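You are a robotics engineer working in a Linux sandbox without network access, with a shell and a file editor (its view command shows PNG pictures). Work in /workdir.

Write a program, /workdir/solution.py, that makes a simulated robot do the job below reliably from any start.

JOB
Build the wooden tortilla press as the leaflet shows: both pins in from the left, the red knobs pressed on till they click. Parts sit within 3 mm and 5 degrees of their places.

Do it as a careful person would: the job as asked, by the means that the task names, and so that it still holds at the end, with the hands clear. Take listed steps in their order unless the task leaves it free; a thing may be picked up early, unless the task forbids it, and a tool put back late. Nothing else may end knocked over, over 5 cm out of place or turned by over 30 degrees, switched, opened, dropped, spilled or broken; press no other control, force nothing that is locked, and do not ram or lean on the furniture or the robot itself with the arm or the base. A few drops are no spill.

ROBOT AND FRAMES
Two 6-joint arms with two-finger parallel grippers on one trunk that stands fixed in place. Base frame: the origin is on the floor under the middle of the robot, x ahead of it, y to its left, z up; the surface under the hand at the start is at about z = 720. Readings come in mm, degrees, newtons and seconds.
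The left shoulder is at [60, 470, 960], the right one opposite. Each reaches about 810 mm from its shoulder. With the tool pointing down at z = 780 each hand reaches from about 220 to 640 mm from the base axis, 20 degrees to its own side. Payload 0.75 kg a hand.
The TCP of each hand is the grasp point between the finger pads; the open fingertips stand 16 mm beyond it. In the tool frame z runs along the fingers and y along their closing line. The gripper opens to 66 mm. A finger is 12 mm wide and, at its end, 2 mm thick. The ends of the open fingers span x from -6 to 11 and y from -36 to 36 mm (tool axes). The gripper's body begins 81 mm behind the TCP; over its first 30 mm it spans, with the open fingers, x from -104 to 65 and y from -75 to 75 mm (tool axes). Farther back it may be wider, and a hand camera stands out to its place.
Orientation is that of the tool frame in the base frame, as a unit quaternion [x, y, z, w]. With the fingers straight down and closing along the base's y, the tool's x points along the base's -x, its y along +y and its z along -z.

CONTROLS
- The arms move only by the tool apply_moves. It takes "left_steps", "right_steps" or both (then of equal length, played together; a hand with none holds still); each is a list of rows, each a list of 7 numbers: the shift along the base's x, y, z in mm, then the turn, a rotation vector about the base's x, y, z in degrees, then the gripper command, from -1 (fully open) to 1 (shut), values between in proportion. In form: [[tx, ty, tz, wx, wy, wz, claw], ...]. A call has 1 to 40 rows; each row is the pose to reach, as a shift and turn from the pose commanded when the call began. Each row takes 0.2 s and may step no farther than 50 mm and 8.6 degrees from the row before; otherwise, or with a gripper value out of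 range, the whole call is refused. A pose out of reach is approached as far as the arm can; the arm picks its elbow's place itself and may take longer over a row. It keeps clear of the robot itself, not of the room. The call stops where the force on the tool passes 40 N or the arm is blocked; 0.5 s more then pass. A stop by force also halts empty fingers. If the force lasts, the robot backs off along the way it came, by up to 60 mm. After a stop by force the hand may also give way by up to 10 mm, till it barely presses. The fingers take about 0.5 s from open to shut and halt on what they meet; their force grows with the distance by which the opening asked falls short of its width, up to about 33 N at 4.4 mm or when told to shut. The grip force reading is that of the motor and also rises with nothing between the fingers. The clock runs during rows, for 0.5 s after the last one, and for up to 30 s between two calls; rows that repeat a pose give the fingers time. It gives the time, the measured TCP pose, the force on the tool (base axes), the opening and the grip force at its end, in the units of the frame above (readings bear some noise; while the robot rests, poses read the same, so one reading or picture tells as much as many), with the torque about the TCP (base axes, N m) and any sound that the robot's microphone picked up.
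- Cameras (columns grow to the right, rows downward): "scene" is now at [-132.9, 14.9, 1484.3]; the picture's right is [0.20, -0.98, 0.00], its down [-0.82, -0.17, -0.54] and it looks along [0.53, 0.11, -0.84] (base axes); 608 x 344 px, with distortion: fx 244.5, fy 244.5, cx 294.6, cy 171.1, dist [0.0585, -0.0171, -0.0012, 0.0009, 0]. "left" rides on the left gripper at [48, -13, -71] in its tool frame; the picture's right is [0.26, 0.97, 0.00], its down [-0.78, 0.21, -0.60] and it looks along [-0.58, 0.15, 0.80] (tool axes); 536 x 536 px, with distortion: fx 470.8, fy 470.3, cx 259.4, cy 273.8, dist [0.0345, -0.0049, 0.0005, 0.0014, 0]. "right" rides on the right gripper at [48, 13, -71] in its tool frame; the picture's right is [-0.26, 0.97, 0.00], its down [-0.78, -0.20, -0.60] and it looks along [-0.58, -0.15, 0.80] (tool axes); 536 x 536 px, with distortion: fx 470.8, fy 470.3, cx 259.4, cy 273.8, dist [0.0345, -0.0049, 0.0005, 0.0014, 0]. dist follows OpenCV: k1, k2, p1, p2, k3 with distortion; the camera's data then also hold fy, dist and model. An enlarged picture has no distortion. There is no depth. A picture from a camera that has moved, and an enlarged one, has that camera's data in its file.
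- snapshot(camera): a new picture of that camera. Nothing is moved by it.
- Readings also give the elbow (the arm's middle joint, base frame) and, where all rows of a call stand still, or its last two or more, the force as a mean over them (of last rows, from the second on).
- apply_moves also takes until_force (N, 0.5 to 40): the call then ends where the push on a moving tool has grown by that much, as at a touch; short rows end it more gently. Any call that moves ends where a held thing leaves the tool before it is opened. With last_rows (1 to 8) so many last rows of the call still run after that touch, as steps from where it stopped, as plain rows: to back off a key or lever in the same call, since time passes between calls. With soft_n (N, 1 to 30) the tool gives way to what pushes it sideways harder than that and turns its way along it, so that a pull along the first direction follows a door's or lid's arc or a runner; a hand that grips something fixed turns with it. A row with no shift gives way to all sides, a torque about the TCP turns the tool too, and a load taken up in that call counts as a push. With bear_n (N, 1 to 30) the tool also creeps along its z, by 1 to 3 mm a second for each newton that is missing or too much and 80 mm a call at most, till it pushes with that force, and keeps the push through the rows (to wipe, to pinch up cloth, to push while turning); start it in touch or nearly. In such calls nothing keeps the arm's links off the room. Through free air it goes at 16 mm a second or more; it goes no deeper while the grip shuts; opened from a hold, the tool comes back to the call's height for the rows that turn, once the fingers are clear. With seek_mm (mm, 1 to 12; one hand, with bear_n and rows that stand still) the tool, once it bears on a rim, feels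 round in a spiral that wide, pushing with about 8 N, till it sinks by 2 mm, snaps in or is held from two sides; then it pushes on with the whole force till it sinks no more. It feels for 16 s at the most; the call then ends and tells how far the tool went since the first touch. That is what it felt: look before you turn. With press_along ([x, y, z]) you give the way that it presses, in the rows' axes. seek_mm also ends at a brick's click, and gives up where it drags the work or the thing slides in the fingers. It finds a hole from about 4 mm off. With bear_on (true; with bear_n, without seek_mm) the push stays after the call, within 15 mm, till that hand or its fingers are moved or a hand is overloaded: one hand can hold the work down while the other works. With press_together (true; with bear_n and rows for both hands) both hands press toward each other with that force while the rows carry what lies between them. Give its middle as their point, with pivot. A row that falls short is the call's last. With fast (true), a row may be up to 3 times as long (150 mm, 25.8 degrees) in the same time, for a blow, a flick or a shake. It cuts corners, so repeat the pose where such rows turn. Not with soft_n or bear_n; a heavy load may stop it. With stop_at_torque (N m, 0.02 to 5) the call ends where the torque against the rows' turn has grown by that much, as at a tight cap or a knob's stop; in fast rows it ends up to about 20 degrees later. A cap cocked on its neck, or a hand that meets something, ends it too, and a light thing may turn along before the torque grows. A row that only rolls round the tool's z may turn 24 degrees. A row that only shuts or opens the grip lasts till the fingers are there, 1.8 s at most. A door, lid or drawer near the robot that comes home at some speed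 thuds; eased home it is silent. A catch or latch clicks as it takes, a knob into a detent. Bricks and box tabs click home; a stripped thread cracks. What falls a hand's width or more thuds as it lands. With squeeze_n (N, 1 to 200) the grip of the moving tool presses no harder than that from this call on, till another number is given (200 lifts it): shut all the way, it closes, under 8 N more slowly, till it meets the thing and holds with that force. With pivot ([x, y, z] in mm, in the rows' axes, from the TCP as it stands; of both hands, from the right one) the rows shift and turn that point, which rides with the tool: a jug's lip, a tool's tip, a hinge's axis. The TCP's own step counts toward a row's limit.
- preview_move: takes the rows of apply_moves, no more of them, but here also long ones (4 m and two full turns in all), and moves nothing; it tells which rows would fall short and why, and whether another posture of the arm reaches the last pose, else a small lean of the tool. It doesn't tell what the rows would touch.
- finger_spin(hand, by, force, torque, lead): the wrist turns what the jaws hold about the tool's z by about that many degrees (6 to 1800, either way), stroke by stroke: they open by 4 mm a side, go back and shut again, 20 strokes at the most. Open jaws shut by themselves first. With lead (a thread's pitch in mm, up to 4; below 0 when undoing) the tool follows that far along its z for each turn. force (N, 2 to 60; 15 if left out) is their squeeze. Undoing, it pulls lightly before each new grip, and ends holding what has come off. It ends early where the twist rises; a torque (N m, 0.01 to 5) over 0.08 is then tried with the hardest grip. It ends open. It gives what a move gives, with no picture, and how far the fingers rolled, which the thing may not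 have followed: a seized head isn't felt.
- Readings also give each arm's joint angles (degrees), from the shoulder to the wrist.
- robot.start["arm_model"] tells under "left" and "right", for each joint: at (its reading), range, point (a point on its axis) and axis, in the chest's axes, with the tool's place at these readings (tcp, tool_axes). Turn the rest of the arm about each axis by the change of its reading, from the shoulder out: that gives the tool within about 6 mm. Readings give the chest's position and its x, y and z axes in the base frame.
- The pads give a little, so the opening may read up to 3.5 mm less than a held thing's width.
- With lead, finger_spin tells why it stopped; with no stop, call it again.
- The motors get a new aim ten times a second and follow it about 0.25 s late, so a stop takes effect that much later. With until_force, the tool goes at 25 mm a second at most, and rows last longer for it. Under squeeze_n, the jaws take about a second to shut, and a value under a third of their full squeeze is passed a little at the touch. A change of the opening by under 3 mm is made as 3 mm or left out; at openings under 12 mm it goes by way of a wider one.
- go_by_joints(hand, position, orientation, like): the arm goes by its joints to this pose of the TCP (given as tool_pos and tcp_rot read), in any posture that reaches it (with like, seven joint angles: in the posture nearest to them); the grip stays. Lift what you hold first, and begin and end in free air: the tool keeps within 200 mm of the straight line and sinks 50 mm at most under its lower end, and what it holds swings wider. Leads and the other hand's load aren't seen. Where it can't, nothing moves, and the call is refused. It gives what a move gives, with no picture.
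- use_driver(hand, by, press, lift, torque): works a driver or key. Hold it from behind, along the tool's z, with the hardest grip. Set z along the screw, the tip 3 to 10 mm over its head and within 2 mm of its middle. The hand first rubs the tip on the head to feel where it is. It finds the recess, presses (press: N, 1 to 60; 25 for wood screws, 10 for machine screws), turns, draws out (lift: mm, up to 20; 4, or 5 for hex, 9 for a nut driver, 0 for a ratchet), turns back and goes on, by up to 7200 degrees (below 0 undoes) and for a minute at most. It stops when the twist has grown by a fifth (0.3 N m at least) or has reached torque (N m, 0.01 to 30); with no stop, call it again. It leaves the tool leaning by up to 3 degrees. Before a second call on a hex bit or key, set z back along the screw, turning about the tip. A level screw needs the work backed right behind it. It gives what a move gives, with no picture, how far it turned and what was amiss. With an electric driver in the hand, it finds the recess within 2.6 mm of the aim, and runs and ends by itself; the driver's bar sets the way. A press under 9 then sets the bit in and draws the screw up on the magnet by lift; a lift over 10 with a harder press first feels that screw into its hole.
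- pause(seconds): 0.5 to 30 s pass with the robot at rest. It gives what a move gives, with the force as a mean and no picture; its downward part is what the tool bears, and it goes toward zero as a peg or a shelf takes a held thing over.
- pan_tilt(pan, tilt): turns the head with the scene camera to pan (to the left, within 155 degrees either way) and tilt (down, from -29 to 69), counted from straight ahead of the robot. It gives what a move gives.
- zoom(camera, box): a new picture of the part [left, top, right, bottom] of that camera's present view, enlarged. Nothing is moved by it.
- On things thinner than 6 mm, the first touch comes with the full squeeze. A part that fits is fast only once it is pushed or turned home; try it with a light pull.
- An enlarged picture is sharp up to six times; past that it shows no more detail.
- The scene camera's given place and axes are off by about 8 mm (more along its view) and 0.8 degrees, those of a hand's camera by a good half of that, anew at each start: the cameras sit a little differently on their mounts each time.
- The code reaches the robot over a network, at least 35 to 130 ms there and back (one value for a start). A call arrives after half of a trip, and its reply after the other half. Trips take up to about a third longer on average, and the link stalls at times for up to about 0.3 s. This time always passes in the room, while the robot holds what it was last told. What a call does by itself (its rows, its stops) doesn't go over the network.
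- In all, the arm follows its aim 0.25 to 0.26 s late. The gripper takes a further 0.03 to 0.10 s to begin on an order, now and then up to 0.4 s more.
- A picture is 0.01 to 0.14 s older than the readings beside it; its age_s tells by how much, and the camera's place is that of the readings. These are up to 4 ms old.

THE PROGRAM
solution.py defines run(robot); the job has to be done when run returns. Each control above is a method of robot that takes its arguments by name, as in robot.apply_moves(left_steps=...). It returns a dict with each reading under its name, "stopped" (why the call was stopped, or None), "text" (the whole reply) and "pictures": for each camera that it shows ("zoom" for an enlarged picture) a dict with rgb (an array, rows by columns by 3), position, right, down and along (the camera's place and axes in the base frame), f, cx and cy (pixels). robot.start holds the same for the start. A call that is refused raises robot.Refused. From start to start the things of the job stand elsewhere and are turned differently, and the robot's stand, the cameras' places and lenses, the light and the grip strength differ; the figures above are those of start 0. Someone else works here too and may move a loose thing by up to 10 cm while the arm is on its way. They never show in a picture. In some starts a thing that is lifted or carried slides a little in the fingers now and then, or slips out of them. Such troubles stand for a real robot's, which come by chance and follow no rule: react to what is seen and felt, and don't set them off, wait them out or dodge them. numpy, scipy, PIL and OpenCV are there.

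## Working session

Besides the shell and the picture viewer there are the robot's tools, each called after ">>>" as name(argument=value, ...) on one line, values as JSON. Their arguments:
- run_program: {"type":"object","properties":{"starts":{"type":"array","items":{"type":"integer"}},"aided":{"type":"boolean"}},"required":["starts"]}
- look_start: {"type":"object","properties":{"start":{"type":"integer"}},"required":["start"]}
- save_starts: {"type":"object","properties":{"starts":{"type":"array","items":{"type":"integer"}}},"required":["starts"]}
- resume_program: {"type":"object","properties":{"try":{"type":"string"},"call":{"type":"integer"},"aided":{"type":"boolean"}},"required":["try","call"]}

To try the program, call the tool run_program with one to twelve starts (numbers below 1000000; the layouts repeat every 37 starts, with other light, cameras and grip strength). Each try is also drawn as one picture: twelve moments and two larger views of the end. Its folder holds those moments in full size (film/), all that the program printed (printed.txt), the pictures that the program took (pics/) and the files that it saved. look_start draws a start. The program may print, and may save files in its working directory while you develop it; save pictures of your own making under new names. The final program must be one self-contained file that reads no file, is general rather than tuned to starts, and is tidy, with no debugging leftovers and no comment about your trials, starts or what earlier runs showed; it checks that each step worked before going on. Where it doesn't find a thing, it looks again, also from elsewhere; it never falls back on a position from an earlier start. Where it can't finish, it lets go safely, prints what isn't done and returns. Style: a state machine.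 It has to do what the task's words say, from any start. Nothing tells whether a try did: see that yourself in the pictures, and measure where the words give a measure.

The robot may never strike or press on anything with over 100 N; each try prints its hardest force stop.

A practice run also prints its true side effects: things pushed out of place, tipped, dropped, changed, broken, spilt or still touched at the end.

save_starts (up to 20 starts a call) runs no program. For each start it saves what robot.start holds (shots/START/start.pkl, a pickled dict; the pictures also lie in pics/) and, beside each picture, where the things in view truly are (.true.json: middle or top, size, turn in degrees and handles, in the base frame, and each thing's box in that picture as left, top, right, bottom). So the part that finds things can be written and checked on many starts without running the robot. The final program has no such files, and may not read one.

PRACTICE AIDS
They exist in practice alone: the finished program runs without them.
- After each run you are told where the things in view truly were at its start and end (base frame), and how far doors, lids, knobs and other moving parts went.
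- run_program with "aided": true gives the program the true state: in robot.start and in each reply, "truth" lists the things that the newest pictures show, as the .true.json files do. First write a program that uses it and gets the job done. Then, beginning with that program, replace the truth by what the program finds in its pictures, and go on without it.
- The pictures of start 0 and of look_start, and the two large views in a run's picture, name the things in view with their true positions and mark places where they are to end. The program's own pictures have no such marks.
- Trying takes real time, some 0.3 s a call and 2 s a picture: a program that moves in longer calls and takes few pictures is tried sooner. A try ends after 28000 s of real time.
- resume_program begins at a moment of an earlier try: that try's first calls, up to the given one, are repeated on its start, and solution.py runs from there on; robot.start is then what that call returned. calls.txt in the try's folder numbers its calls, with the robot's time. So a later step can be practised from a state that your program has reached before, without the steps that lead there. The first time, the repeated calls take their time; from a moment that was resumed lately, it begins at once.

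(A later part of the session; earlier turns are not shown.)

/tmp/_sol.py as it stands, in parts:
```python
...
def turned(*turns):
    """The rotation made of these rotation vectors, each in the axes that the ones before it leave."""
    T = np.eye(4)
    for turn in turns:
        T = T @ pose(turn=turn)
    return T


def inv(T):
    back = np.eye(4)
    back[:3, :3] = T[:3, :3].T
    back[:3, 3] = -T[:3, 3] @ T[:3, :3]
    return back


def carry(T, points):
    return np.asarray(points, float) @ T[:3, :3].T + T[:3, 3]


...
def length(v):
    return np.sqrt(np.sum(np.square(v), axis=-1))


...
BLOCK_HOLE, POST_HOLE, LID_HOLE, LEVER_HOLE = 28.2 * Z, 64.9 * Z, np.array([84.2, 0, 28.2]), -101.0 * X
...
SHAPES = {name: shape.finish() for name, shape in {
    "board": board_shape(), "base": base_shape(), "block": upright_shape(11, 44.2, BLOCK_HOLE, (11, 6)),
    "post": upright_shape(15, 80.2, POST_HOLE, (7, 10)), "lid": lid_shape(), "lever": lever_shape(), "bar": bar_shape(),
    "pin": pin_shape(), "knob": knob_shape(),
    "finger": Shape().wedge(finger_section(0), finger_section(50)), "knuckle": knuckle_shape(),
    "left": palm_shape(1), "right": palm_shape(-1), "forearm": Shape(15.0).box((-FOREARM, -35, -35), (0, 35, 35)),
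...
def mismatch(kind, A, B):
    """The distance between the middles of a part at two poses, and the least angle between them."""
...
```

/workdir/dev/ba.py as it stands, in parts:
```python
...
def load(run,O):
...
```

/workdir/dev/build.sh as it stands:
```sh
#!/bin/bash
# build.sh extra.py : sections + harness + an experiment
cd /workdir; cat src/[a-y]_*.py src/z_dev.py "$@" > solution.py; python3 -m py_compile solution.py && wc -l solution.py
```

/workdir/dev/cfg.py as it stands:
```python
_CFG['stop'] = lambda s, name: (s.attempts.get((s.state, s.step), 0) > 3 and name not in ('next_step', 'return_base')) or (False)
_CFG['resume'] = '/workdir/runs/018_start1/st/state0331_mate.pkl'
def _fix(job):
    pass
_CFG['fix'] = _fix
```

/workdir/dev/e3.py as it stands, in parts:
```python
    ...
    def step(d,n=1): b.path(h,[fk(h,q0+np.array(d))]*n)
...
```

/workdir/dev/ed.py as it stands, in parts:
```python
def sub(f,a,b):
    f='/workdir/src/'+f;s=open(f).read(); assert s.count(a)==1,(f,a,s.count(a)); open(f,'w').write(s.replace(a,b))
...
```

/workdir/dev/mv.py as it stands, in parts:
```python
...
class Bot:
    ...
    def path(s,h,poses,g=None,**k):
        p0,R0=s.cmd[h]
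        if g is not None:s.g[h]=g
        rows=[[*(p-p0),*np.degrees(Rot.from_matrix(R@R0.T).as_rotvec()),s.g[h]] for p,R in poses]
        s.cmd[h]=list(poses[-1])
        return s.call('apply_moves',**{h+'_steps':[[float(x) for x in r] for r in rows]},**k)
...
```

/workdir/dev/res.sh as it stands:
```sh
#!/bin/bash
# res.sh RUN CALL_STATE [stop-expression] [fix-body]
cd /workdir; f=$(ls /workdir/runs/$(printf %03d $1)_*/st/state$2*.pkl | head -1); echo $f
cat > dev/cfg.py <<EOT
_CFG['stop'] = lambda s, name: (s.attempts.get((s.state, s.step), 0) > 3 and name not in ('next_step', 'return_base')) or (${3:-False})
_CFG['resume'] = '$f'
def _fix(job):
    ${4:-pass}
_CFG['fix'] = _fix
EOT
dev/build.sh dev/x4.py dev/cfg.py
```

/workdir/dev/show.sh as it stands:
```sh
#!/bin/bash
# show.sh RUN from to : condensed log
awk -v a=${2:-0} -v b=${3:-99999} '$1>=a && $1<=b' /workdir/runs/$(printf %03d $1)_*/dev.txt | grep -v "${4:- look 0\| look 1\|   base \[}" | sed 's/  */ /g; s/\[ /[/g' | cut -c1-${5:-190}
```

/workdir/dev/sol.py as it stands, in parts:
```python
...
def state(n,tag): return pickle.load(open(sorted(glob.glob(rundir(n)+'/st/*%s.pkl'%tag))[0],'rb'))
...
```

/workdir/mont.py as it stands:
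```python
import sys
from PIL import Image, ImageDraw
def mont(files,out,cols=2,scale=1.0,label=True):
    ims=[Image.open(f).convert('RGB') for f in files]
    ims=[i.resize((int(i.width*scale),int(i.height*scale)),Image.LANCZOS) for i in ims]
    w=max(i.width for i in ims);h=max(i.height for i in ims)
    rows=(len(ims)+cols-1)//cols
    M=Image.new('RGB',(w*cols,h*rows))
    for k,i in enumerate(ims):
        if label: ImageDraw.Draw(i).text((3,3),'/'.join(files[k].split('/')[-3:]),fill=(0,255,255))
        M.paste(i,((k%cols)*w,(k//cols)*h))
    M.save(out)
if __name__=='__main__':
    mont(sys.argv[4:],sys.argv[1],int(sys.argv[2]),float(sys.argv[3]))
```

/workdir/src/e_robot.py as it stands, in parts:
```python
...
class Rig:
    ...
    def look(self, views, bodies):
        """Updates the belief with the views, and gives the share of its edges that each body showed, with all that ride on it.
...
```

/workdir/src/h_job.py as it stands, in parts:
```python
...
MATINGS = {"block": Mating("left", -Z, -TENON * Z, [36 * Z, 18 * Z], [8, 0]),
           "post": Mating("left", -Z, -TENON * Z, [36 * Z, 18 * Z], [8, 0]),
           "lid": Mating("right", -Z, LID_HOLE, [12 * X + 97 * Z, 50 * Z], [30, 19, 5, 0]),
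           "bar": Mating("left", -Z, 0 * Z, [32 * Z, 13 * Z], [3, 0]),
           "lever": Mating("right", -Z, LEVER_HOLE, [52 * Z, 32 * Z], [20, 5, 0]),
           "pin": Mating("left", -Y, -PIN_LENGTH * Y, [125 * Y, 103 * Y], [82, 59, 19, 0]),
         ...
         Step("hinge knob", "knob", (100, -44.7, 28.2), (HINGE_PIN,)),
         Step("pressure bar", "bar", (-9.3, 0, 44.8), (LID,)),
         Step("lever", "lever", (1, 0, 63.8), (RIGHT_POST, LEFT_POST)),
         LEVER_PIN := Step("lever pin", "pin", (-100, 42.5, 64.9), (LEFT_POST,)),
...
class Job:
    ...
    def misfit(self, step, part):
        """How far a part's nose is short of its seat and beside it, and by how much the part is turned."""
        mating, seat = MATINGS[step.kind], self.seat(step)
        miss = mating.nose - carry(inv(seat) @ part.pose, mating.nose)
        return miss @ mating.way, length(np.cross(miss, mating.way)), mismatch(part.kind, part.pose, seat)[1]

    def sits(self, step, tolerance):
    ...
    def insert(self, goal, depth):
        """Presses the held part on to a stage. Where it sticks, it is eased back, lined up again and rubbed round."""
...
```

View /workdir/runs/019_start1/film.png

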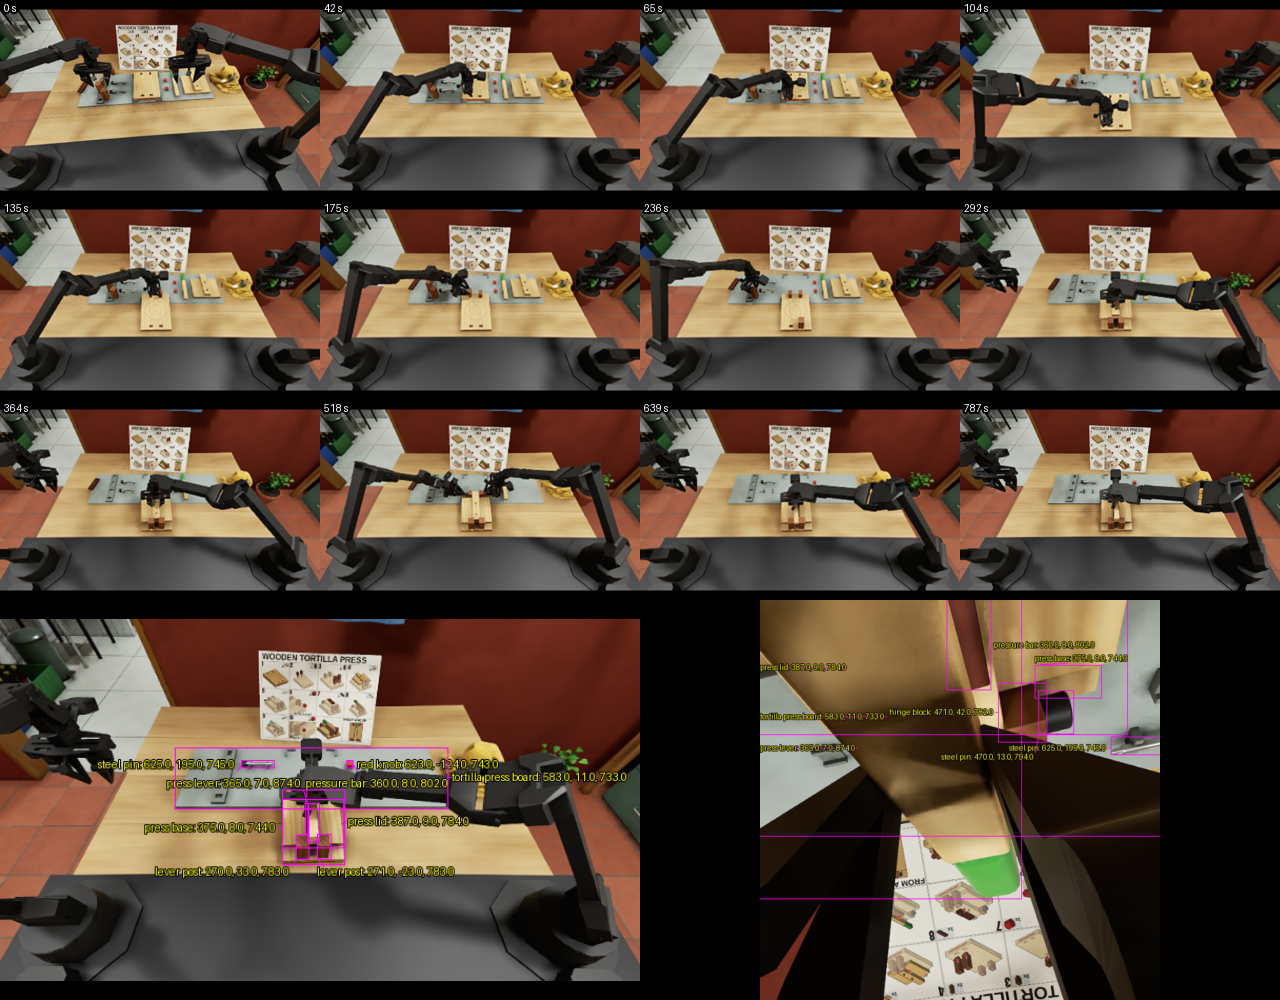

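```bash
cd /workdir; ls runs/019_start1/ov | tr '\n' ' '; python3 mont.py m.png 1 1.0 runs/019_start1/ov/0461_022.jpg runs/019_start1/ov/0416_015.jpg
```

```text
0333_001.jpg 0337_002.jpg 0342_003.jpg 0347_004.jpg 0352_005.jpg 0358_006.jpg 0366_007.jpg 0376_008.jpg 0381_009.jpg 0387_010.jpg 0390_011.jpg 0397_012.jpg 0406_013.jpg 0412_014.jpg 0416_015.jpg 0420_016.jpg 0432_017.jpg 0435_018.jpg 0440_019.jpg 0446_020.jpg 0452_021.jpg 0461_022.jpg 0467_023.jpg 0474_024.jpg 0482_025.jpg 0486_026.jpg 0489_027.jpg 0494_028.jpg 0498_029.jpg 0502_030.jpg 0508_031.jpg 0515_032.jpg 0522_033.jpg 0529_034.jpg 0533_035.jpg 0536_036.jpg 0540_037.jpg 0543_038.jpg 0549_039.jpg 0555_040.jpg 0562_041.jpg 0570_042.jpg 0577_043.jpg 
```

View /workdir/m.png

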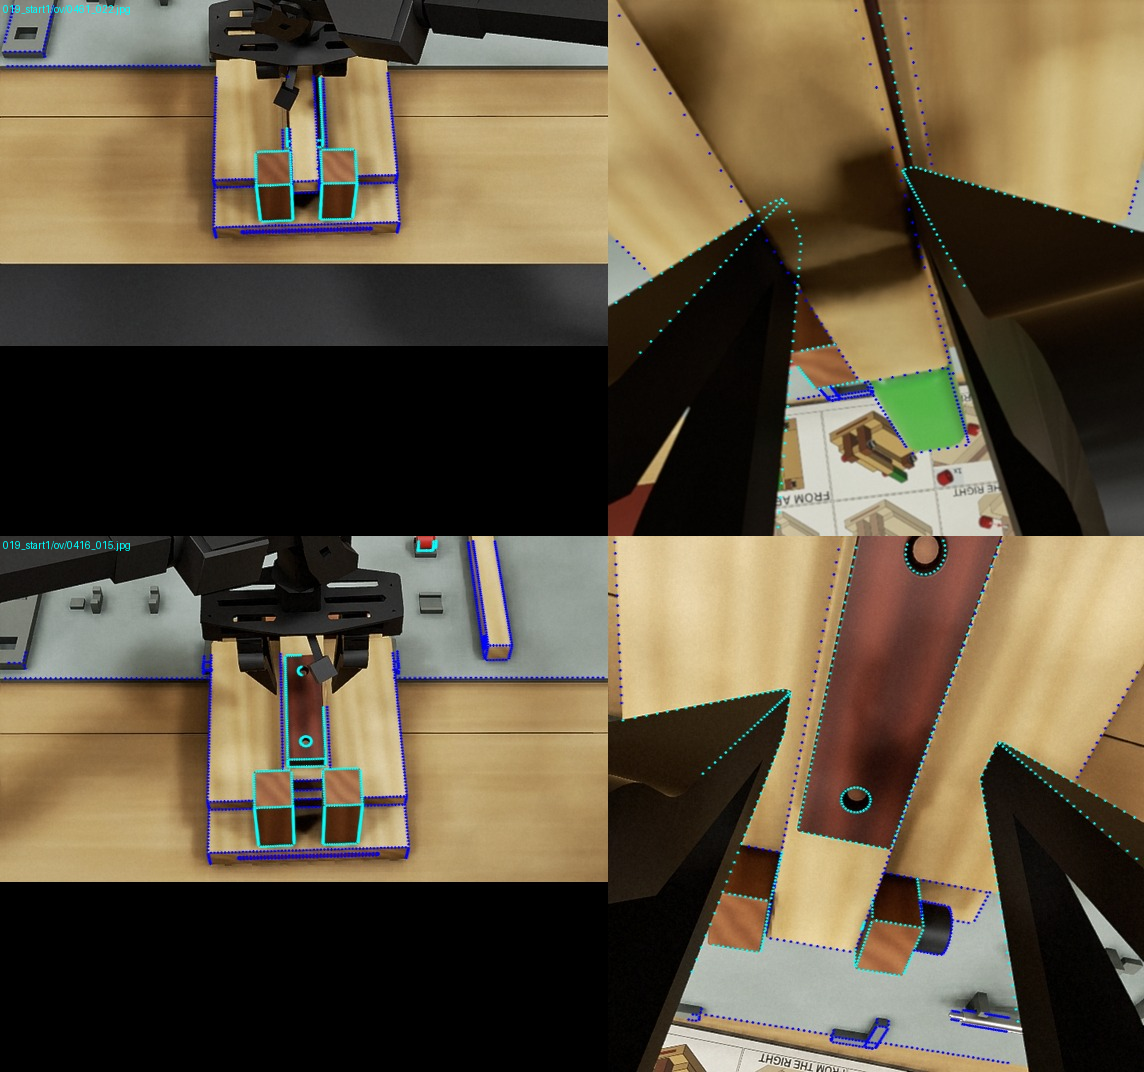

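```bash
cd /workdir; ls runs/019_start1 runs/019_start1/film | head -40; cat dev/sol.py dev/relook.py; head -c 700 shots/1/pics/000_scene.true.json
```

```text
runs/019_start1:
calls.txt
dev.txt
film
film.png
log.jsonl
ov
pics
printed.txt
solution.py
st

runs/019_start1/film:
00_0s.png
01_42s.png
02_65s.png
03_104s.png
04_135s.png
05_175s.png
06_236s.png
07_292s.png
08_364s.png
09_518s.png
10_639s.png
11_787s.png
"loads the sections of the solution as one module"
import glob,sys,json,cv2,pickle,os,time
_src=''.join(open(f).read() for f in sorted(glob.glob('/workdir/src/[a-y]_*.py')))
if '\nclass Job' not in _src: _src+='\nclass Job: pass\n'
_dev=open('/workdir/src/z_dev.py').read();_src+=_dev[:_dev.index('_call = Rig.call')]+_dev[_dev.index('def _overlay'):_dev.index('def _montage')]
open('/tmp/_sol.py','w').write(_src)
exec(compile(_src,'/tmp/_sol.py','exec'),globals())
np.set_printoptions(precision=2,suppress=True,linewidth=170)
overlay=_overlay
def load_pic(f):
    j=json.load(open(f[:-4]+'.json'));im=cv2.imread(f)[:,:,::-1].copy()
    if 'dist' in j: im=cv2.undistort(im,np.array([[j['f'],0,j['cx']],[0,j.get('fy',j['f']),j['cy']],[0,0,1]]),np.array(j['dist'],float),None,np.array([[j['f'],0,j['cx']],[0,j['f'],j['cy']],[0,0,1]]))
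    j['rgb']=im;return j
def save(f,ims,cols=None):
    if not isinstance(ims,list): ims=[ims]
    cols=cols or len(ims);h=max(i.shape[0] for i in ims);w=max(i.shape[1] for i in ims)
    M=np.zeros((h*((len(ims)+cols-1)//cols),w*cols,3),np.uint8)
    for k,i in enumerate(ims): M[k//cols*h:k//cols*h+i.shape[0],k%cols*w:k%cols*w+i.shape[1]]=i
    cv2.imwrite(f,M[:,:,::-1])
def dots(im,uv,c=(0,0,255)):
    for u in uv: cv2.circle(im,(int(round(u[0]*16)),int(round(u[1]*16))),12,c,-1,cv2.LINE_AA,4)
def rundir(n): return glob.glob('/workdir/runs/%03d_*'%int(n))[0]
def state(n,tag): return pickle.load(open(sorted(glob.glob(rundir(n)+'/st/*%s.pkl'%tag))[0],'rb'))
def log(n): return [json.loads(l) for l in open(rundir(n)+'/log.jsonl')]
SHAPES['heap']=SHAPES['shirt']
from sol import *
ims=[]
for tag in sys.argv[2:]:
    job,views,bodies,a,k,truth=state(sys.argv[1],'_%03d'%int(tag));t=time.time();before=[arm.pose for arm in job.rig.arms]
    r=job.rig.look(views,bodies,*a,**k);print(tag,' '.join('%s %.2f'%(b.kind,x) for b,x in r.items()),[np.round(apart(T,arm.pose),1) for T,arm in zip(before,job.rig.arms)],'%.1f s'%(time.time()-t))
    ims+=[overlay(job.rig.belief,v,[b for b in bodies if b.known]) for v in views]
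save('/workdir/m.png',ims,min(3,len(ims)))
{"time_s": 0.0, "things": [{"name": "hinge block", "centre": [732.0, 252.0, 749.0], "size": [22.0, 32.0, 58.0], "yaw": -5.0, "tilt": 0, "foot_top_z": [720.0, 778.0], "box": [211, 111, 219, 125]}, {"name": "hinge block", "centre": [619.0, 305.0, 758.0], "size": [22.0, 32.0, 58.0], "yaw": -90.0, "tilt": 0, "foot_top_z": [729.0, 787.0], "box": [188, 129, 200, 145]}, {"name": "lever post", "centre": [551.0, 305.0, 776.0], "size": [30.0, 32.0, 94.0], "yaw": -90.0, "tilt": 0, "foot_top_z": [729.0, 823.0], "box": [180, 136, 196, 160]}, {"name": "lever post", "centre": [492.0, 264.0, 776.0], "size": [30.0, 32.0, 94.0], "yaw": 70.0, "tilt": 0, "foot_top_z": [729.0, 823.0], "box": [190, 149, 209, 173]
```

```bash
cd /workdir; python3 -c "
import json
for t in json.load(open('shots/1/pics/000_scene.true.json'))['things']: print(t['name'],t['centre'],t['size'],t.get('foot_top_z'),[k for k in t if k not in ('name','centre','size','yaw','tilt','foot_top_z','box')])
"
cat > dev/q1.py <<'E'
from sol import *
for tag in (21,22,23,24,25,30,31,32,33):
    job,views,bodies,a,k,truth=state(19,'_%03d'%tag)
    job.rig.look(views,bodies)
    B=inv(job.base.pose)
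    lev=job.arm.held; bar=job.placed[[s for s in job.placed if s.kind=='bar'][0]]; lid=job.placed[[s for s in job.placed if s.kind=='lid'][0]]
    print(tag,'lever',carry(B@lev.pose,[0*X,LEVER_HOLE]).round(1).tolist(),'bar',carry(B@bar.pose,0*X).round(1),'lid',carry(B@lid.pose,[(-25,0,0),LID_HOLE]).round(1).tolist())
E
cd dev; python3 q1.py
```

```text
hinge block [732.0, 252.0, 749.0] [22.0, 32.0, 58.0] [720.0, 778.0] []
hinge block [619.0, 305.0, 758.0] [22.0, 32.0, 58.0] [729.0, 787.0] []
lever post [551.0, 305.0, 776.0] [30.0, 32.0, 94.0] [729.0, 823.0] []
lever post [492.0, 264.0, 776.0] [30.0, 32.0, 94.0] [729.0, 823.0] []
press lid [586.0, -320.0, 753.0] [170.0, 195.0, 48.0] [729.0, 777.0] []
pressure bar [614.0, 436.0, 736.0] [32.0, 104.0, 14.0] [729.0, 743.0] []
press lever [586.0, -185.0, 741.0] [24.0, 230.0, 24.0] [729.0, 753.0] []
steel pin [625.0, 194.0, 745.0] [22.0, 22.0, 112.0] [734.0, 756.0] []
steel pin [545.0, 194.0, 745.0] [22.0, 22.0, 112.0] [734.0, 756.0] []
red knob [625.0, -125.0, 743.0] [22.0, 22.0, 19.0] [732.0, 754.0] []
red knob [545.0, -125.0, 743.0] [22.0, 22.0, 19.0] [732.0, 754.0] []
press base [585.0, 10.0, 743.0] [170.0, 240.0, 28.0] [729.0, 757.0] []
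tortilla press board [585.0, 10.0, 733.0] [860.0, 270.0, 26.0] [720.0, 746.0] []
21 lever [[1.4, 0.6, 67.5], [-99.6, 0.5, 68.3]] bar [-9.5 -0.2 46. ] lid [[-9.3, -0.1, 0.7], [99.9, 0.0, 28.7]]
22 lever [[1.9, 2.3, 66.2], [-99.1, 1.0, 68.0]] bar [-9.5 -0.2 46. ] lid [[-9.2, -0.1, 0.6], [100.0, -0.0, 28.8]]
23 lever [[1.9, 1.2, 66.2], [-99.1, 1.4, 67.9]] bar [-9.5 -0.2 46. ] lid [[-9.1, -0.1, 0.5], [100.1, -0.0, 28.7]]
24 lever [[1.3, 1.6, 66.3], [-99.7, 1.6, 68.3]] bar [-9.4 -0.1 46. ] lid [[-9.0, -0.1, 0.5], [100.1, -0.1, 28.9]]
25 lever [[1.2, 1.5, 66.1], [-99.7, 1.2, 67.9]] bar [-9.3 -0.  46. ] lid [[-9.0, -0.1, 0.4], [100.1, -0.2, 29.1]]
30 lever [[-0.4, 0.0, 66.0], [-101.3, -0.7, 67.8]] bar [-9.2  0.1 46. ] lid [[-9.0, -0.0, 0.5], [100.1, 0.2, 28.9]]
31 lever [[0.7, -0.3, 65.8], [-100.3, -0.5, 67.3]] bar [-9.2  0.1 46. ] lid [[-9.0, -0.0, 0.4], [100.2, 0.1, 28.9]]
32 lever [[1.4, -0.3, 65.6], [-99.6, 0.6, 66.8]] bar [-9.1  0.3 46. ] lid [[-8.9, -0.1, 0.4], [100.2, 0.0, 29.0]]
33 lever [[0.6, 1.3, 65.8], [-100.3, 0.5, 67.3]] bar [-9.1  0.4 46. ] lid [[-8.8, -0.0, 0.3], [100.2, -0.0, 29.0]]
```

```bash
cd /workdir; cat dev/ed.py; head -3 runs/019_start1/calls.txt | cut -c1-150; tail -2 runs/019_start1/calls.txt | cut -c1-150; ls runs/019_start1/st | grep state | tr '\n' ' '
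```

```text
def sub(f,a,b):
    f='/workdir/src/'+f;s=open(f).read(); assert s.count(a)==1,(f,a,s.count(a)); open(f,'w').write(s.replace(a,b))
def cut(f,a,b,new):
    f='/workdir/src/'+f;s=open(f).read(); assert s.count(a)==1,(f,a,s.count(a)); i=s.index(a); j=s.index(b,i) if b else len(s); open(f,'w').write(s[:i]+new+s[j:])
1 0.8 s go_by_joints
2 1.6 s go_by_joints
3 5.5 s apply_moves
578 785.1 s apply_moves
579 787.4 s apply_moves
state0331_mate.pkl state0377_next_step.pkl state0377_pick.pkl state0385_mate.pkl state0416_next_step.pkl state0416_pick.pkl state0430_mate.pkl state0484_mate.pkl state0484_next_step.pkl state0531_mate.pkl state0531_next_step.pkl state0579_mate.pkl state0579_next_step.pkl 
```

```bash
cd /workdir; cat > /tmp/e.py <<'E'
import sys; sys.path.insert(0,'/workdir/dev')
from ed import *
sub('h_job.py','(-9.3, 0, 44.8)','(-9.3, 0, 45.8)')
sub('h_job.py','(1, 0, 63.8)','(1, 0, 65)')
sub('h_job.py','''        """How far a part's nose is short of its seat and beside it, and by how much the part is turned."""
        mating, seat = MATINGS[step.kind], self.seat(step)
        miss = mating.nose - carry(inv(seat) @ part.pose, mating.nose)
        return miss @ mating.way, length(np.cross(miss, mating.way)), mismatch(part.kind, part.pose, seat)[1]
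''','''        """How far a part is short of its seat, how far its nose is beside it, and by how much the part is turned."""
        mating, seat = MATINGS[step.kind], self.seat(step)
        points = np.array([SHAPES[step.kind].middle, mating.nose])
        middle, nose = points - carry(inv(seat) @ part.pose, points)
        return middle @ mating.way, length(np.cross(nose, mating.way)), mismatch(part.kind, part.pose, seat)[1]
''')
E
python3 /tmp/e.py && dev/res.sh 19 0430_mate
```

```text
/workdir/runs/019_start1/st/state0430_mate.pkl
2328 solution.py
```

>>> resume_program(try="019_start1", call=430)

```text
start 1: the program ran to its end; ended at 818 s after 170 calls; force stops 0; side effects: prensa lever is still touched; prensa pin is still touched; picture: runs/020_start1/film.png
truly, at the start (base frame, mm): hinge block middle [732.0, 252.0, 749.0], turned -5.0 degrees; hinge block middle [619.0, 305.0, 758.0], turned -90.0 degrees; lever post middle [551.0, 305.0, 776.0], turned -90.0 degrees; lever post middle [492.0, 264.0, 776.0], turned 70.0 degrees; press lid middle [586.0, -320.0, 753.0], turned -90.0 degrees; pressure bar middle [614.0, 436.0, 736.0], turned -104.0 degrees; press lever middle [586.0, -185.0, 741.0], turned -90.0 degrees; steel pin middle [625.0, 194.0, 745.0], turned -2.0 degrees; steel pin middle [545.0, 194.0, 745.0], turned -2.0 degrees; red knob middle [625.0, -125.0, 743.0], turned -94.0 degrees; red knob middle [545.0, -125.0, 743.0], turned -93.0 degrees; press base middle [585.0, 10.0, 743.0], turned -90.0 degrees; tortilla press board middle [585.0, 10.0, 733.0], turned -90.0 degrees
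truly, at the end (base frame, mm): lever post middle [269.0, -35.0, 783.0], turned -84.0 degrees; lever post middle [265.0, 20.0, 783.0], turned 96.0 degrees; press lid middle [383.0, 3.0, 783.0], turned -85.0 degrees; pressure bar middle [356.0, 1.0, 802.0], turned -85.0 degrees; press lever middle [364.0, 1.0, 861.0], turned -84.0 degrees; steel pin middle [376.0, 470.0, 989.0], turned -89.0 degrees; press base middle [370.0, 2.0, 744.0], turned -85.0 degrees; tortilla press board middle [583.0, 11.0, 733.0], turned -90.0 degrees
mate (lever pin): the base is not to be seen
```

```bash
cd /workdir; dev/show.sh 20 0 9999 " look 0" 200
```

```text
 430 0 ===== mate lever 1 cpu 1
 432 0 base [-209.7 -3.5 28.7] [0. -5.3 1.8] ends [[-326.6, -7.2, -10.3], [-87.7, 0.4, 12.0]]
 432 0 watch True nose [201.2 -197.4 -53.9] ang 6.0 sd [0.6 0.3 0.8 0.4 0.2 0.2] F [-0.6 -0.5 -10. ] gap 23.3
 433 618 travel r [371.5 5.5 870.5] miss 1.5 0.6 q [63. 40. 64. -17. 68. 68.]
 433 618 settle r 0 calls miss [-0.4 0. -1.3] ang 0.6 F [2.3 3.2 6.3]
 435 618 base [-209.7 -3.5 28.7] [-0. -5.3 1.8] ends [[-326.5, -7.2, -10.3], [-87.7, 0.3, 11.9]]
 435 618 watch True nose [-0.2 -0.3 55.6] ang 0.9 sd [0.4 0.3 0.6 0.3 0.2 0.1] F [2.3 3.2 6.3] gap 23.3
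 438 622 settle r 3 calls miss [0.9 0.5 0.7] ang 0.4 F [0.2 -1.8 4.9]
 440 622 base [-209.7 -3.5 28.7] [-0.1 -5.3 1.8] ends [[-326.5, -7.2, -10.2], [-87.7, 0.2, 11.9]]
 440 622 watch True nose [-1.2 -0.5 31.1] ang 0.4 sd [0.3 0.3 0.6 0.3 0.2 0.1] F [0.2 -1.8 4.9] gap 23.3
 444 628 settle r 4 calls miss [0.2 -0.4 0.6] ang 1.0 F [0.9 3.1 4. ]
 445 630 press 1 calls r miss [0.1 0.8 2.6] F [-10.3 -18.1 1.7]
 447 630 base [-209.8 -3.7 28.6] [0. -5.4 1.7] ends [[-326.6, -7.2, -10.5], [-87.7, -0.1, 12.0]]
 447 630 watch True nose [-1.8 -0.9 22.9] ang 4.7 sd [0.5 0.3 0.7 0.4 0.2 0.1] F [-10.3 -18.1 1.7] gap 23.3
 450 634 settle r 3 calls miss [0.5 -0.6 -1.2] ang 0.9 F [3.8 7.1 -8.1]
 452 637 press 2 calls r miss [-1.3 -1.6 -5.1] F [-4.4 -8.8 13.4]
 454 637 base [-209.6 -3.5 28.7] [-0.1 -5.2 1.7] ends [[-326.5, -7.1, -10.1], [-87.6, 0.1, 11.6]]
 454 637 watch True nose [1.6 0.5 8.4] ang 0.7 sd [0.5 0.3 0.8 0.4 0.3 0.1] F [-4.4 -8.8 13.4] gap 23.3
 457 641 press 2 calls r miss [-0.4 -0.5 -0.7] F [-3.8 -3.5 7.8]
 459 641 base [-209.6 -3.6 28.6] [-0.1 -5.3 1.7] ends [[-326.5, -7.2, -10.3], [-87.6, -0.0, 11.8]]
 459 641 watch True nose [-2.3 0.7 12.3] ang 4.2 sd [0.4 0.3 0.7 0.4 0.2 0.1] F [-3.8 -3.5 7.8] gap 23.3
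 462 645 settle r 3 calls miss [0.7 0.1 0.2] ang 0.7 F [1.6 3.7 -8.9]
 464 648 press 2 calls r miss [0.6 -0.1 -0. ] F [-7.6 -12.8 7.7]
 466 648 base [-209.6 -3.4 28.6] [-0.1 -5.3 1.7] ends [[-326.5, -7.1, -10.3], [-87.6, 0.2, 11.8]]
 466 648 watch True nose [2.6 0.7 2.4] ang 1.2 sd [0.5 0.3 0.8 0.4 0.2 0.1] F [-7.6 -12.8 7.7] gap 23.3
 467 650 grip r 38 -> 38.3
 470 652 base [-209.8 -3.5 28.6] [-0.2 -5.2 1.7] ends [[-326.7, -7.2, -10.2], [-87.8, 0.0, 11.6]]
 470 652 released
 470 652 ===== next_step lever 1 cpu 5
 470 652 placed lever [4.3 -0.1 66. ] [0. 0.8 -0.5] misfit [1. 3.4 1. ]
 470 652 ===== next_step lever 2 cpu 5
 470 652 placed pressure bar [-9.3 -0.2 46. ] [-0.6 0.3 -179.5] misfit [0.2 0.2 0.6]
 470 652 ===== pick lever 1 cpu 5
 470 652 plan lever [376.1 6.6 821.9] right cost 0.4+1.5 z [0.33, 0.01, -0.94] open 38 tip [0.9 0. -3.4]
 471 655 travel r [364.6 4.9 847.4] miss 4.6 0.5 q [64. 42. 66. -19. 65. 70.]
 474 657 settle r 1 calls miss [-0.4 -0.6 -1.9] ang 0.7 F [2.4 1.7 -7.9]
 481 666 settle r 6 calls miss [0.5 0.5 0.7] ang 0.5 F [-0.8 -2. -8.2]
 482 667 grip r 0 -> 23.3
 483 669 ===== mate lever 2 cpu 7
 485 669 base [-209.8 -3.6 28.6] [-0.2 -5.2 1.7] ends [[-326.7, -7.2, -10.1], [-87.8, -0.2, 11.5]]
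 485 669 watch True nose [6. 1.1 42.6] ang 1.3 sd [0.5 0.3 0.7 0.5 0.2 0.1] F [-0.4 -0.7 -10.1] gap 23.3
 486 671 travel r [369.8 7.1 869.3] miss 1.0 0.7 q [64. 40. 65. -19. 66. 70.]
 486 671 settle r 0 calls miss [-0.2 -1.6 -1.1] ang 0.7 F [10.5 20.8 -4.7]
 488 671 base [-209.8 -3.7 28.6] [-0.3 -5.2 1.7] ends [[-326.7, -7.2, -10.2], [-87.8, -0.3, 11.5]]
 488 671 watch True nose [-0. 1.4 53.2] ang 0.7 sd [0.4 0.3 0.6 0.4 0.2 0.1] F [10.5 20.8 -4.7] gap 23.3
 489 673 settle r 1 calls miss [0.3 -0.1 0.1] ang 0.2 F [1. 4.2 5.3]
 491 673 base [-209.8 -3.7 28.6] [-0.3 -5.2 1.6] ends [[-326.7, -7.3, -10.1], [-87.8, -0.3, 11.5]]
 491 673 watch True nose [-0.3 0.1 31.8] ang 0.2 sd [0.3 0.3 0.5 0.3 0.2 0.1] F [1. 4.2 5.3] gap 23.3
 491 673 settle r 0 calls miss [0.2 -0.1 0.2] ang 0.2 F [1. 4.2 5.3]
 492 675 press 1 calls r miss [-0.2 -0.1 1.9] F [-10.4 -19.6 0.4]
 494 675 base [-209.7 -3.6 28.6] [-0.3 -5.2 1.7] ends [[-326.6, -7.2, -10.1], [-87.7, -0.2, 11.6]]
 494 675 watch True nose [0. 0.2 18.2] ang 1.0 sd [0.4 0.3 0.6 0.4 0.2 0.1] F [-10.4 -19.6 0.4] gap 23.3
 495 677 settle r 1 calls miss [0.3 0.6 0.3] ang 0.2 F [12.9 24.8 -4.7]
 496 678 press 1 calls r miss [1. 1.5 2.1] F [-2.1 -3.2 3.9]
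 498 678 base [-209.9 -3.7 28.6] [-0.2 -5.1 1.7] ends [[-326.9, -7.3, -9.9], [-87.9, -0.3, 11.3]]
 498 678 watch True nose [-1.5 -1.1 3.3] ang 1.0 sd [0.4 0.3 0.7 0.4 0.2 0.1] F [-2.1 -3.2 3.9] gap 23.3
 499 680 settle r 1 calls miss [0.3 0.4 -0.1] ang 0.6 F [10.3 23.4 -6.2]
 502 684 press 3 calls r miss [-0.5 -1.1 -1.4] F [0.4 -2.4 10.3]
 504 684 base [-209.9 -3.6 28.5] [-0.3 -5. 1.7] ends [[-326.9, -7.2, -9.9], [-88.0, -0.2, 11.1]]
 504 684 watch True nose [0.7 1. 3.4] ang 1.2 sd [0.4 0.3 0.7 0.4 0.2 0.1] F [0.4 -2.4 10.3] gap 23.3
 505 686 grip r 38 -> 38.3
 508 688 base [-209.9 -3.6 28.5] [-0.3 -5.1 1.7] ends [[-326.9, -7.2, -10.0], [-88.0, -0.1, 11.2]]
 508 688 released
 508 688 ===== next_step lever 3 cpu 11
 508 688 placed lever [1.6 0.1 66.7] [-0.3 1.1 -0.2] misfit [1.7 1.3 1.2]
 508 688 ===== pick lever pin 1 cpu 11
 508 688 plan pin [627.4 193.2 743.1] left cost 1.9+1.1 z [0.26, 0.0, -0.97] open 36 tip [0. 8. 5.5]
 509 702 travel r [325.5 -470.9 977.5] miss 4.1 1.4 q [0. -17. 121. -0. 75. 2.]
 510 706 travel l [614.6 245. 762.5] miss 10.3 1.6 q [25. 54. 59. -8. 56. -59.]
 515 711 settle l 3 calls miss [0.8 -0.5 3.6] ang 0.8 F [17.9 -8.6 -6.6]
 518 716 settle l 2 calls miss [-0.8 0.4 -0.3] ang 0.3 F [-25.2 11.7 4.1]
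 519 717 grip l 0 -> 20.7
 520 719 ===== mate lever pin 1 cpu 18
 522 719 base [-209.8 -3.6 28.4] [-0.2 -5.1 1.7] ends [[-326.8, -7.3, -10.1], [-87.9, -0.0, 11.3]]
 522 719 watch True nose [354.5 178.5 -69.1] ang 3.7 sd [0.5 0.4 0.7 0.4 0.7 0.3] F [-1.4 1.3 -9.7] gap 20.7
 523 724 travel l [269.3 175.7 809. ] miss 5.3 0.9 q [56. 13. 122. -4. 38. -28.]
 524 726 settle l 1 calls miss [-0.3 0.3 -0.7] ang 0.4 F [-0.6 1.6 5.4]
 526 726 base [-209.8 -3.6 28.5] [-0.2 -5.1 1.7] ends [[-326.8, -7.3, -10.1], [-87.9, 0.1, 11.2]]
 526 726 watch True nose [0.5 125.9 1. ] ang 0.6 sd [0.3 0.4 0.6 0.3 0.7 0.2] F [-0.6 1.6 5.4] gap 20.7
 530 732 settle l 4 calls miss [0.6 1.1 -0.4] ang 0.8 F [-0.4 0.6 -9.4]
 532 732 base [-209.8 -3.5 28.5] [-0.2 -5.1 1.7] ends [[-326.8, -7.3, -10.1], [-87.8, 0.1, 11.3]]
 532 732 watch True nose [-0.6 101.9 0.7] ang 0.9 sd [0.3 0.4 0.6 0.3 0.7 0.2] F [-0.4 0.6 -9.4] gap 20.7
 536 737 settle l 4 calls miss [-0.2 0.6 -0.6] ang 0.5 F [3.3 -5.8 -0.2]
 537 739 press 1 calls l miss [0.2 1.2 -0.5] F [-6.1 12.3 0.7]
 539 739 base [-209.6 -3.6 28.6] [0.1 -5.1 2. ] ends [[-326.6, -7.8, -10.1], [-87.7, 0.6, 11.5]]
 539 739 watch True nose [-0.9 82. 0.2] ang 0.8 sd [0.3 0.4 0.6 0.4 0.7 0.2] F [-6.1 12.3 0.7] gap 20.7
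 541 743 press 2 calls l miss [1.4 -0.6 0.3] F [-6.9 13.2 5.4]
 543 743 ! look_at_base the base is not to be seen
 543 743 ! watch the base is not to be seen
 543 743 TROUBLE the base is not to be seen
 544 750 ===== next_step lever pin 1 cpu 25
 544 750 placed lever [2.9 -0.2 65.4] [-0.3 0.3 0.1] misfit [0.4 2.3 0.4]
 544 750 ===== next_step lever 4 cpu 25
 544 750 placed pressure bar [-9.1 0.1 45.8] [-0.2 -0.1 -179.6] misfit [0. 0.3 0.4]
 544 750 ===== pick lever 2 cpu 25
 544 750 plan lever [374.7 6. 821.2] right cost 1.6+1.1 z [0.08, -0.0, -1.0] open 38 tip [0. 0. -5.5]
 545 756 travel l [327.8 469.1 975.4] miss 1.7 0.7 q [0. -15. 119. -1. 76. 3.]
 546 764 travel r [374.2 3.9 843. ] miss 8.0 1.1 q [59. 48. 53. -5. 77. -122.]
 550 768 settle r 2 calls miss [-1.6 -0.9 0.7] ang 1.0 F [-0.4 -0.4 -8.2]
 555 774 settle r 4 calls miss [-0.2 -1.3 0.5] ang 0.7 F [-12.9 -22.4 0. ]
 556 776 grip r 0 -> 23.1
 557 778 ===== mate lever 3 cpu 27
 559 778 base [-214.1 -9.1 28.2] [-0.3 -5. 5.3] ends [[-330.7, -20.3, -10.0], [-92.7, 2.0, 10.6]]
 559 778 watch True nose [5.7 0.5 41.1] ang 1.1 sd [0.5 0.3 0.6 0.6 0.4 0.2] F [0.1 -0.6 -8.8] gap 23.1
 560 780 travel r [367.2 0. 866.1] miss 1.6 0.8 q [59. 45. 55. -6. 78. -122.]
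 560 780 settle r 0 calls miss [-1.6 -0.8 0.8] ang 0.8 F [16. 25.2 -3.2]
 562 780 base [-214.2 -9.1 28.2] [-0.3 -4.9 5.4] ends [[-330.8, -20.4, -10.0], [-92.7, 2.1, 10.7]]
 562 780 watch True nose [1.4 0.7 51.1] ang 0.7 sd [0.4 0.3 0.5 0.5 0.3 0.2] F [16. 25.2 -3.2] gap 23.1
 566 785 settle r 4 calls miss [-0.1 -0.7 0.3] ang 0.5 F [13.1 21.1 -4.9]
 568 785 base [-214.2 -9.1 28.3] [-0.3 -5. 5.4] ends [[-330.8, -20.5, -10.0], [-92.7, 2.2, 10.7]]
 568 785 watch True nose [0.1 0.5 31.7] ang 0.5 sd [0.4 0.3 0.5 0.5 0.3 0.1] F [13.1 21.1 -4.9] gap 23.1
 569 787 settle r 1 calls miss [0.1 -0.3 -0.3] ang 0.7 F [14.6 26.9 -3.5]
 570 789 press 1 calls r miss [0.1 1. 3.7] F [-4. -6. 3.4]
 572 789 base [-214.2 -9. 28.3] [-0.3 -4.9 5.6] ends [[-330.8, -20.7, -9.8], [-92.8, 2.6, 10.7]]
 572 789 watch True nose [0. -0.6 15. ] ang 1.4 sd [0.4 0.3 0.5 0.5 0.3 0.2] F [-4. -6. 3.4] gap 23.1
 574 792 settle r 2 calls miss [0.1 -0.1 0.2] ang 0.7 F [13.3 21.5 -4.9]
 575 793 press 1 calls r miss [-0.6 0.4 3. ] F [-0.1 1.7 3.9]
 577 793 base [-214.4 -8.9 28.4] [-0.3 -4.9 5.6] ends [[-330.9, -20.7, -9.8], [-93.0, 2.9, 10.8]]
 577 793 watch True nose [0.7 -0.4 1.6] ang 1.4 sd [0.4 0.3 0.6 0.5 0.3 0.2] F [-0.1 1.7 3.9] gap 23.1
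 580 797 settle r 3 calls miss [-0. 0.6 2. ] ang 1.0 F [-12.6 -21.9 -0.2]
 581 799 press 1 calls r miss [-0.7 -0.2 -0.2] F [-11.5 -21.1 3.4]
 583 799 base [-214.4 -8.9 28.5] [-0.3 -4.9 5.6] ends [[-331.0, -20.7, -9.6], [-93.0, 2.8, 10.7]]
 583 799 watch True nose [1. -0.2 -0.6] ang 1.4 sd [0.4 0.3 0.6 0.5 0.4 0.2] F [-11.5 -21.1 3.4] gap 23.1
 585 801 press 1 calls r miss [-1. 0.4 -0.2] F [-9.1 -14.7 5.9]
 587 801 base [-214.3 -8.8 28.5] [-0.2 -4.9 5.7] ends [[-330.9, -20.7, -9.6], [-92.9, 3.0, 10.8]]
 587 801 watch True nose [0.9 -0.3 -0.4] ang 0.8 sd [0.4 0.3 0.5 0.5 0.3 0.2] F [-9.1 -14.7 5.9] gap 23.1
 588 803 grip r 38 -> 38.1
 591 805 base [-214.4 -8.8 28.6] [-0.2 -5.1 5.7] ends [[-330.9, -20.7, -9.9], [-93.0, 3.1, 11.4]]
 591 805 released
 591 805 ===== next_step lever 5 cpu 31
 591 805 placed lever [1.5 -0.9 67.6] [0.1 -1.1 -0.3] misfit [2.6 0.3 1.2]
 591 805 ===== next_step lever 6 cpu 31
 591 805 placed pressure bar [-9.1 0.5 46.2] [-0.2 0.6 180. ] misfit [0.4 0.9 0.4]
 591 805 ===== pick lever 3 cpu 31
 591 805 plan lever [368.4 0.4 823.3] right cost 1.1+1.1 z [0.11, 0.01, -0.99] open 38 tip [0. 0. -5.5]
 592 808 travel r [365.4 0.5 850. ] miss 2.6 0.3 q [59. 45. 57. -5. 76. -124.]
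 594 808 settle r 0 calls miss [0.1 -0.1 2.4] ang 0.3 F [15.1 26.8 -3.1]
 598 814 settle r 3 calls miss [-0.1 0.1 -0.5] ang 0.5 F [8.6 12. 0.3]
 599 816 grip r 0 -> 23.3
 600 818 ===== mate lever 4 cpu 32
 600 818 stopped by request
```

View /workdir/runs/020_start1/film.png

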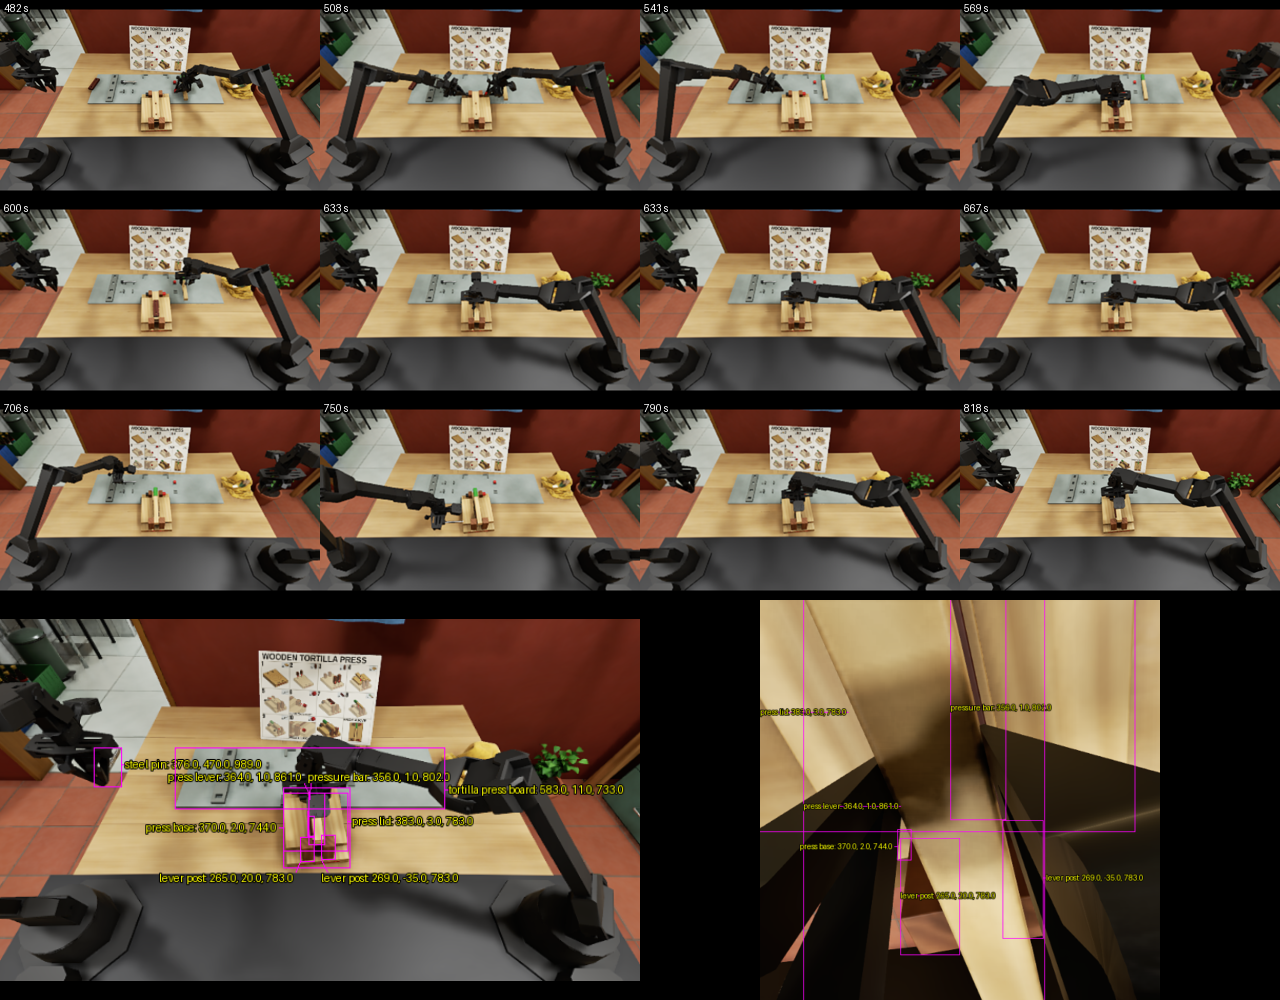

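```bash
cd /workdir; ls runs/020_start1/ov | tr '\n' ' '; python3 mont.py m.png 1 1.0 runs/020_start1/ov/0532_*.jpg runs/020_start1/ov/0539_*.jpg $(ls runs/020_start1/ov/0543_*.jpg | head -1); dev/show.sh 20 519 545 "base \[" 250
```

```text
0432_001.jpg 0435_002.jpg 0440_003.jpg 0447_004.jpg 0454_005.jpg 0459_006.jpg 0466_007.jpg 0470_008.jpg 0473_009.jpg 0485_010.jpg 0488_011.jpg 0491_012.jpg 0494_013.jpg 0498_014.jpg 0504_015.jpg 0508_016.jpg 0512_017.jpg 0522_018.jpg 0526_019.jpg 0532_020.jpg 0539_021.jpg 0543_022.jpg 0543_023.jpg 0543_024.jpg 0543_025.jpg 0543_026.jpg 0548_027.jpg 0559_028.jpg 0562_029.jpg 0568_030.jpg 0572_031.jpg 0577_032.jpg 0583_033.jpg 0587_034.jpg 0591_035.jpg 0594_036.jpg  519 717 grip l 0 -> 20.7
 520 719 ===== mate lever pin 1 cpu 18
 522 719 look 0522_018 board 0.91 base 0.91 lid 0.97 lever 0.92 knob 0.91 knob 0.62 block 0.96 block 0.98 pin 0.81 pin 0.80 finger 0.81 finger 0.93 | l 0.2/0.2 r 0.0/0.0 cpu 0.3
 522 719 watch True nose [354.5 178.5 -69.1] ang 3.7 sd [0.5 0.4 0.7 0.4 0.7 0.3] F [-1.4 1.3 -9.7] gap 20.7
 523 724 travel l [269.3 175.7 809. ] miss 5.3 0.9 q [56. 13. 122. -4. 38. -28.]
 524 726 settle l 1 calls miss [-0.3 0.3 -0.7] ang 0.4 F [-0.6 1.6 5.4]
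 526 726 look 0526_019 board 0.95 base 0.95 lid 0.93 lever 0.91 knob 0.82 bar 0.99 post 0.99 post 0.96 block 0.91 block 1.00 pin 0.90 pin 0.86 finger 0.78 finger 0.95 | l 1.0/0.3 r 0.1/0.0 cpu 0.5
 526 726 watch True nose [0.5 125.9 1. ] ang 0.6 sd [0.3 0.4 0.6 0.3 0.7 0.2] F [-0.6 1.6 5.4] gap 20.7
 530 732 settle l 4 calls miss [0.6 1.1 -0.4] ang 0.8 F [-0.4 0.6 -9.4]
 532 732 look 0532_020 board 0.94 base 0.94 lid 0.88 lever 0.93 knob 0.84 bar 0.96 post 0.97 post 0.95 block 0.93 block 1.00 pin 0.92 pin 0.90 finger 0.76 finger 0.97 | l 0.2/0.2 r 0.0/0.0 cpu 0.5
 532 732 watch True nose [-0.6 101.9 0.7] ang 0.9 sd [0.3 0.4 0.6 0.3 0.7 0.2] F [-0.4 0.6 -9.4] gap 20.7
 536 737 settle l 4 calls miss [-0.2 0.6 -0.6] ang 0.5 F [3.3 -5.8 -0.2]
 537 739 press 1 calls l miss [0.2 1.2 -0.5] F [-6.1 12.3 0.7]
 539 739 look 0539_021 board 0.94 base 0.93 lid 0.92 lever 0.96 knob 0.93 bar 0.97 post 0.95 post 0.88 block 0.94 block 1.00 pin 0.90 pin 0.87 finger 0.77 finger 0.97 | l 0.6/0.1 r 0.0/0.0 cpu 0.5
 539 739 watch True nose [-0.9 82. 0.2] ang 0.8 sd [0.3 0.4 0.6 0.4 0.7 0.2] F [-6.1 12.3 0.7] gap 20.7
 541 743 press 2 calls l miss [1.4 -0.6 0.3] F [-6.9 13.2 5.4]
 543 743 look 0543_022 board 0.56 base 0.54 lid 0.50 lever 0.25 knob 0.81 bar 0.25 post 0.48 post 0.45 block 0.95 block 0.86 pin 0.88 pin 0.69 finger 0.79 finger 0.98 | l 1.0/0.3 r 0.0/0.0 cpu 1.0
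 543 743 look 0543_023 board 0.54 base 0.51 lid 0.51 lever 0.49 knob 0.18 bar 0.61 post 0.52 post 0.48 block 0.25 block 0.37 pin 0.68 pin 0.20 | l 2.3/0.5 r 0.2/0.0 cpu 0.7
 543 743 look 0543_024 board 0.57 base 0.56 lid 0.50 lever 0.65 knob 0.40 bar 0.69 post 0.71 post 0.51 block 0.65 block 0.43 pin 0.64 pin 0.41 | l 1.6/0.5 r 0.1/0.0 cpu 0.4
 543 743 look 0543_025 board 0.42 base 0.34 lid 0.40 post 0.51 post 0.13 pin 0.77 | l 0.0/0.0 r 0.0/0.0 cpu 0.3
 543 743 look 0543_026 board 0.38 base 0.35 lid 0.28 lever 0.39 knob 0.16 bar 0.46 post 0.36 post 0.44 block 0.23 block 0.15 pin 0.81 pin 0.34 | l 2.3/0.4 r 0.2/0.0 cpu 1.0
 543 743 ! look_at_base the base is not to be seen
 543 743 ! watch the base is not to be seen
 543 743 TROUBLE the base is not to be seen
 544 750 ===== next_step lever pin 1 cpu 25
 544 750 placed lever [2.9 -0.2 65.4] [-0.3 0.3 0.1] misfit [0.4 2.3 0.4]
 544 750 ===== next_step lever 4 cpu 25
 544 750 placed pressure bar [-9.1 0.1 45.8] [-0.2 -0.1 -179.6] misfit [0. 0.3 0.4]
 544 750 ===== pick lever 2 cpu 25
 544 750 plan lever [374.7 6. 821.2] right cost 1.6+1.1 z [0.08, -0.0, -1.0] open 38 tip [0. 0. -5.5]
 545 756 travel l [327.8 469.1 975.4] miss 1.7 0.7 q [0. -15. 119. -1. 76. 3.]
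```

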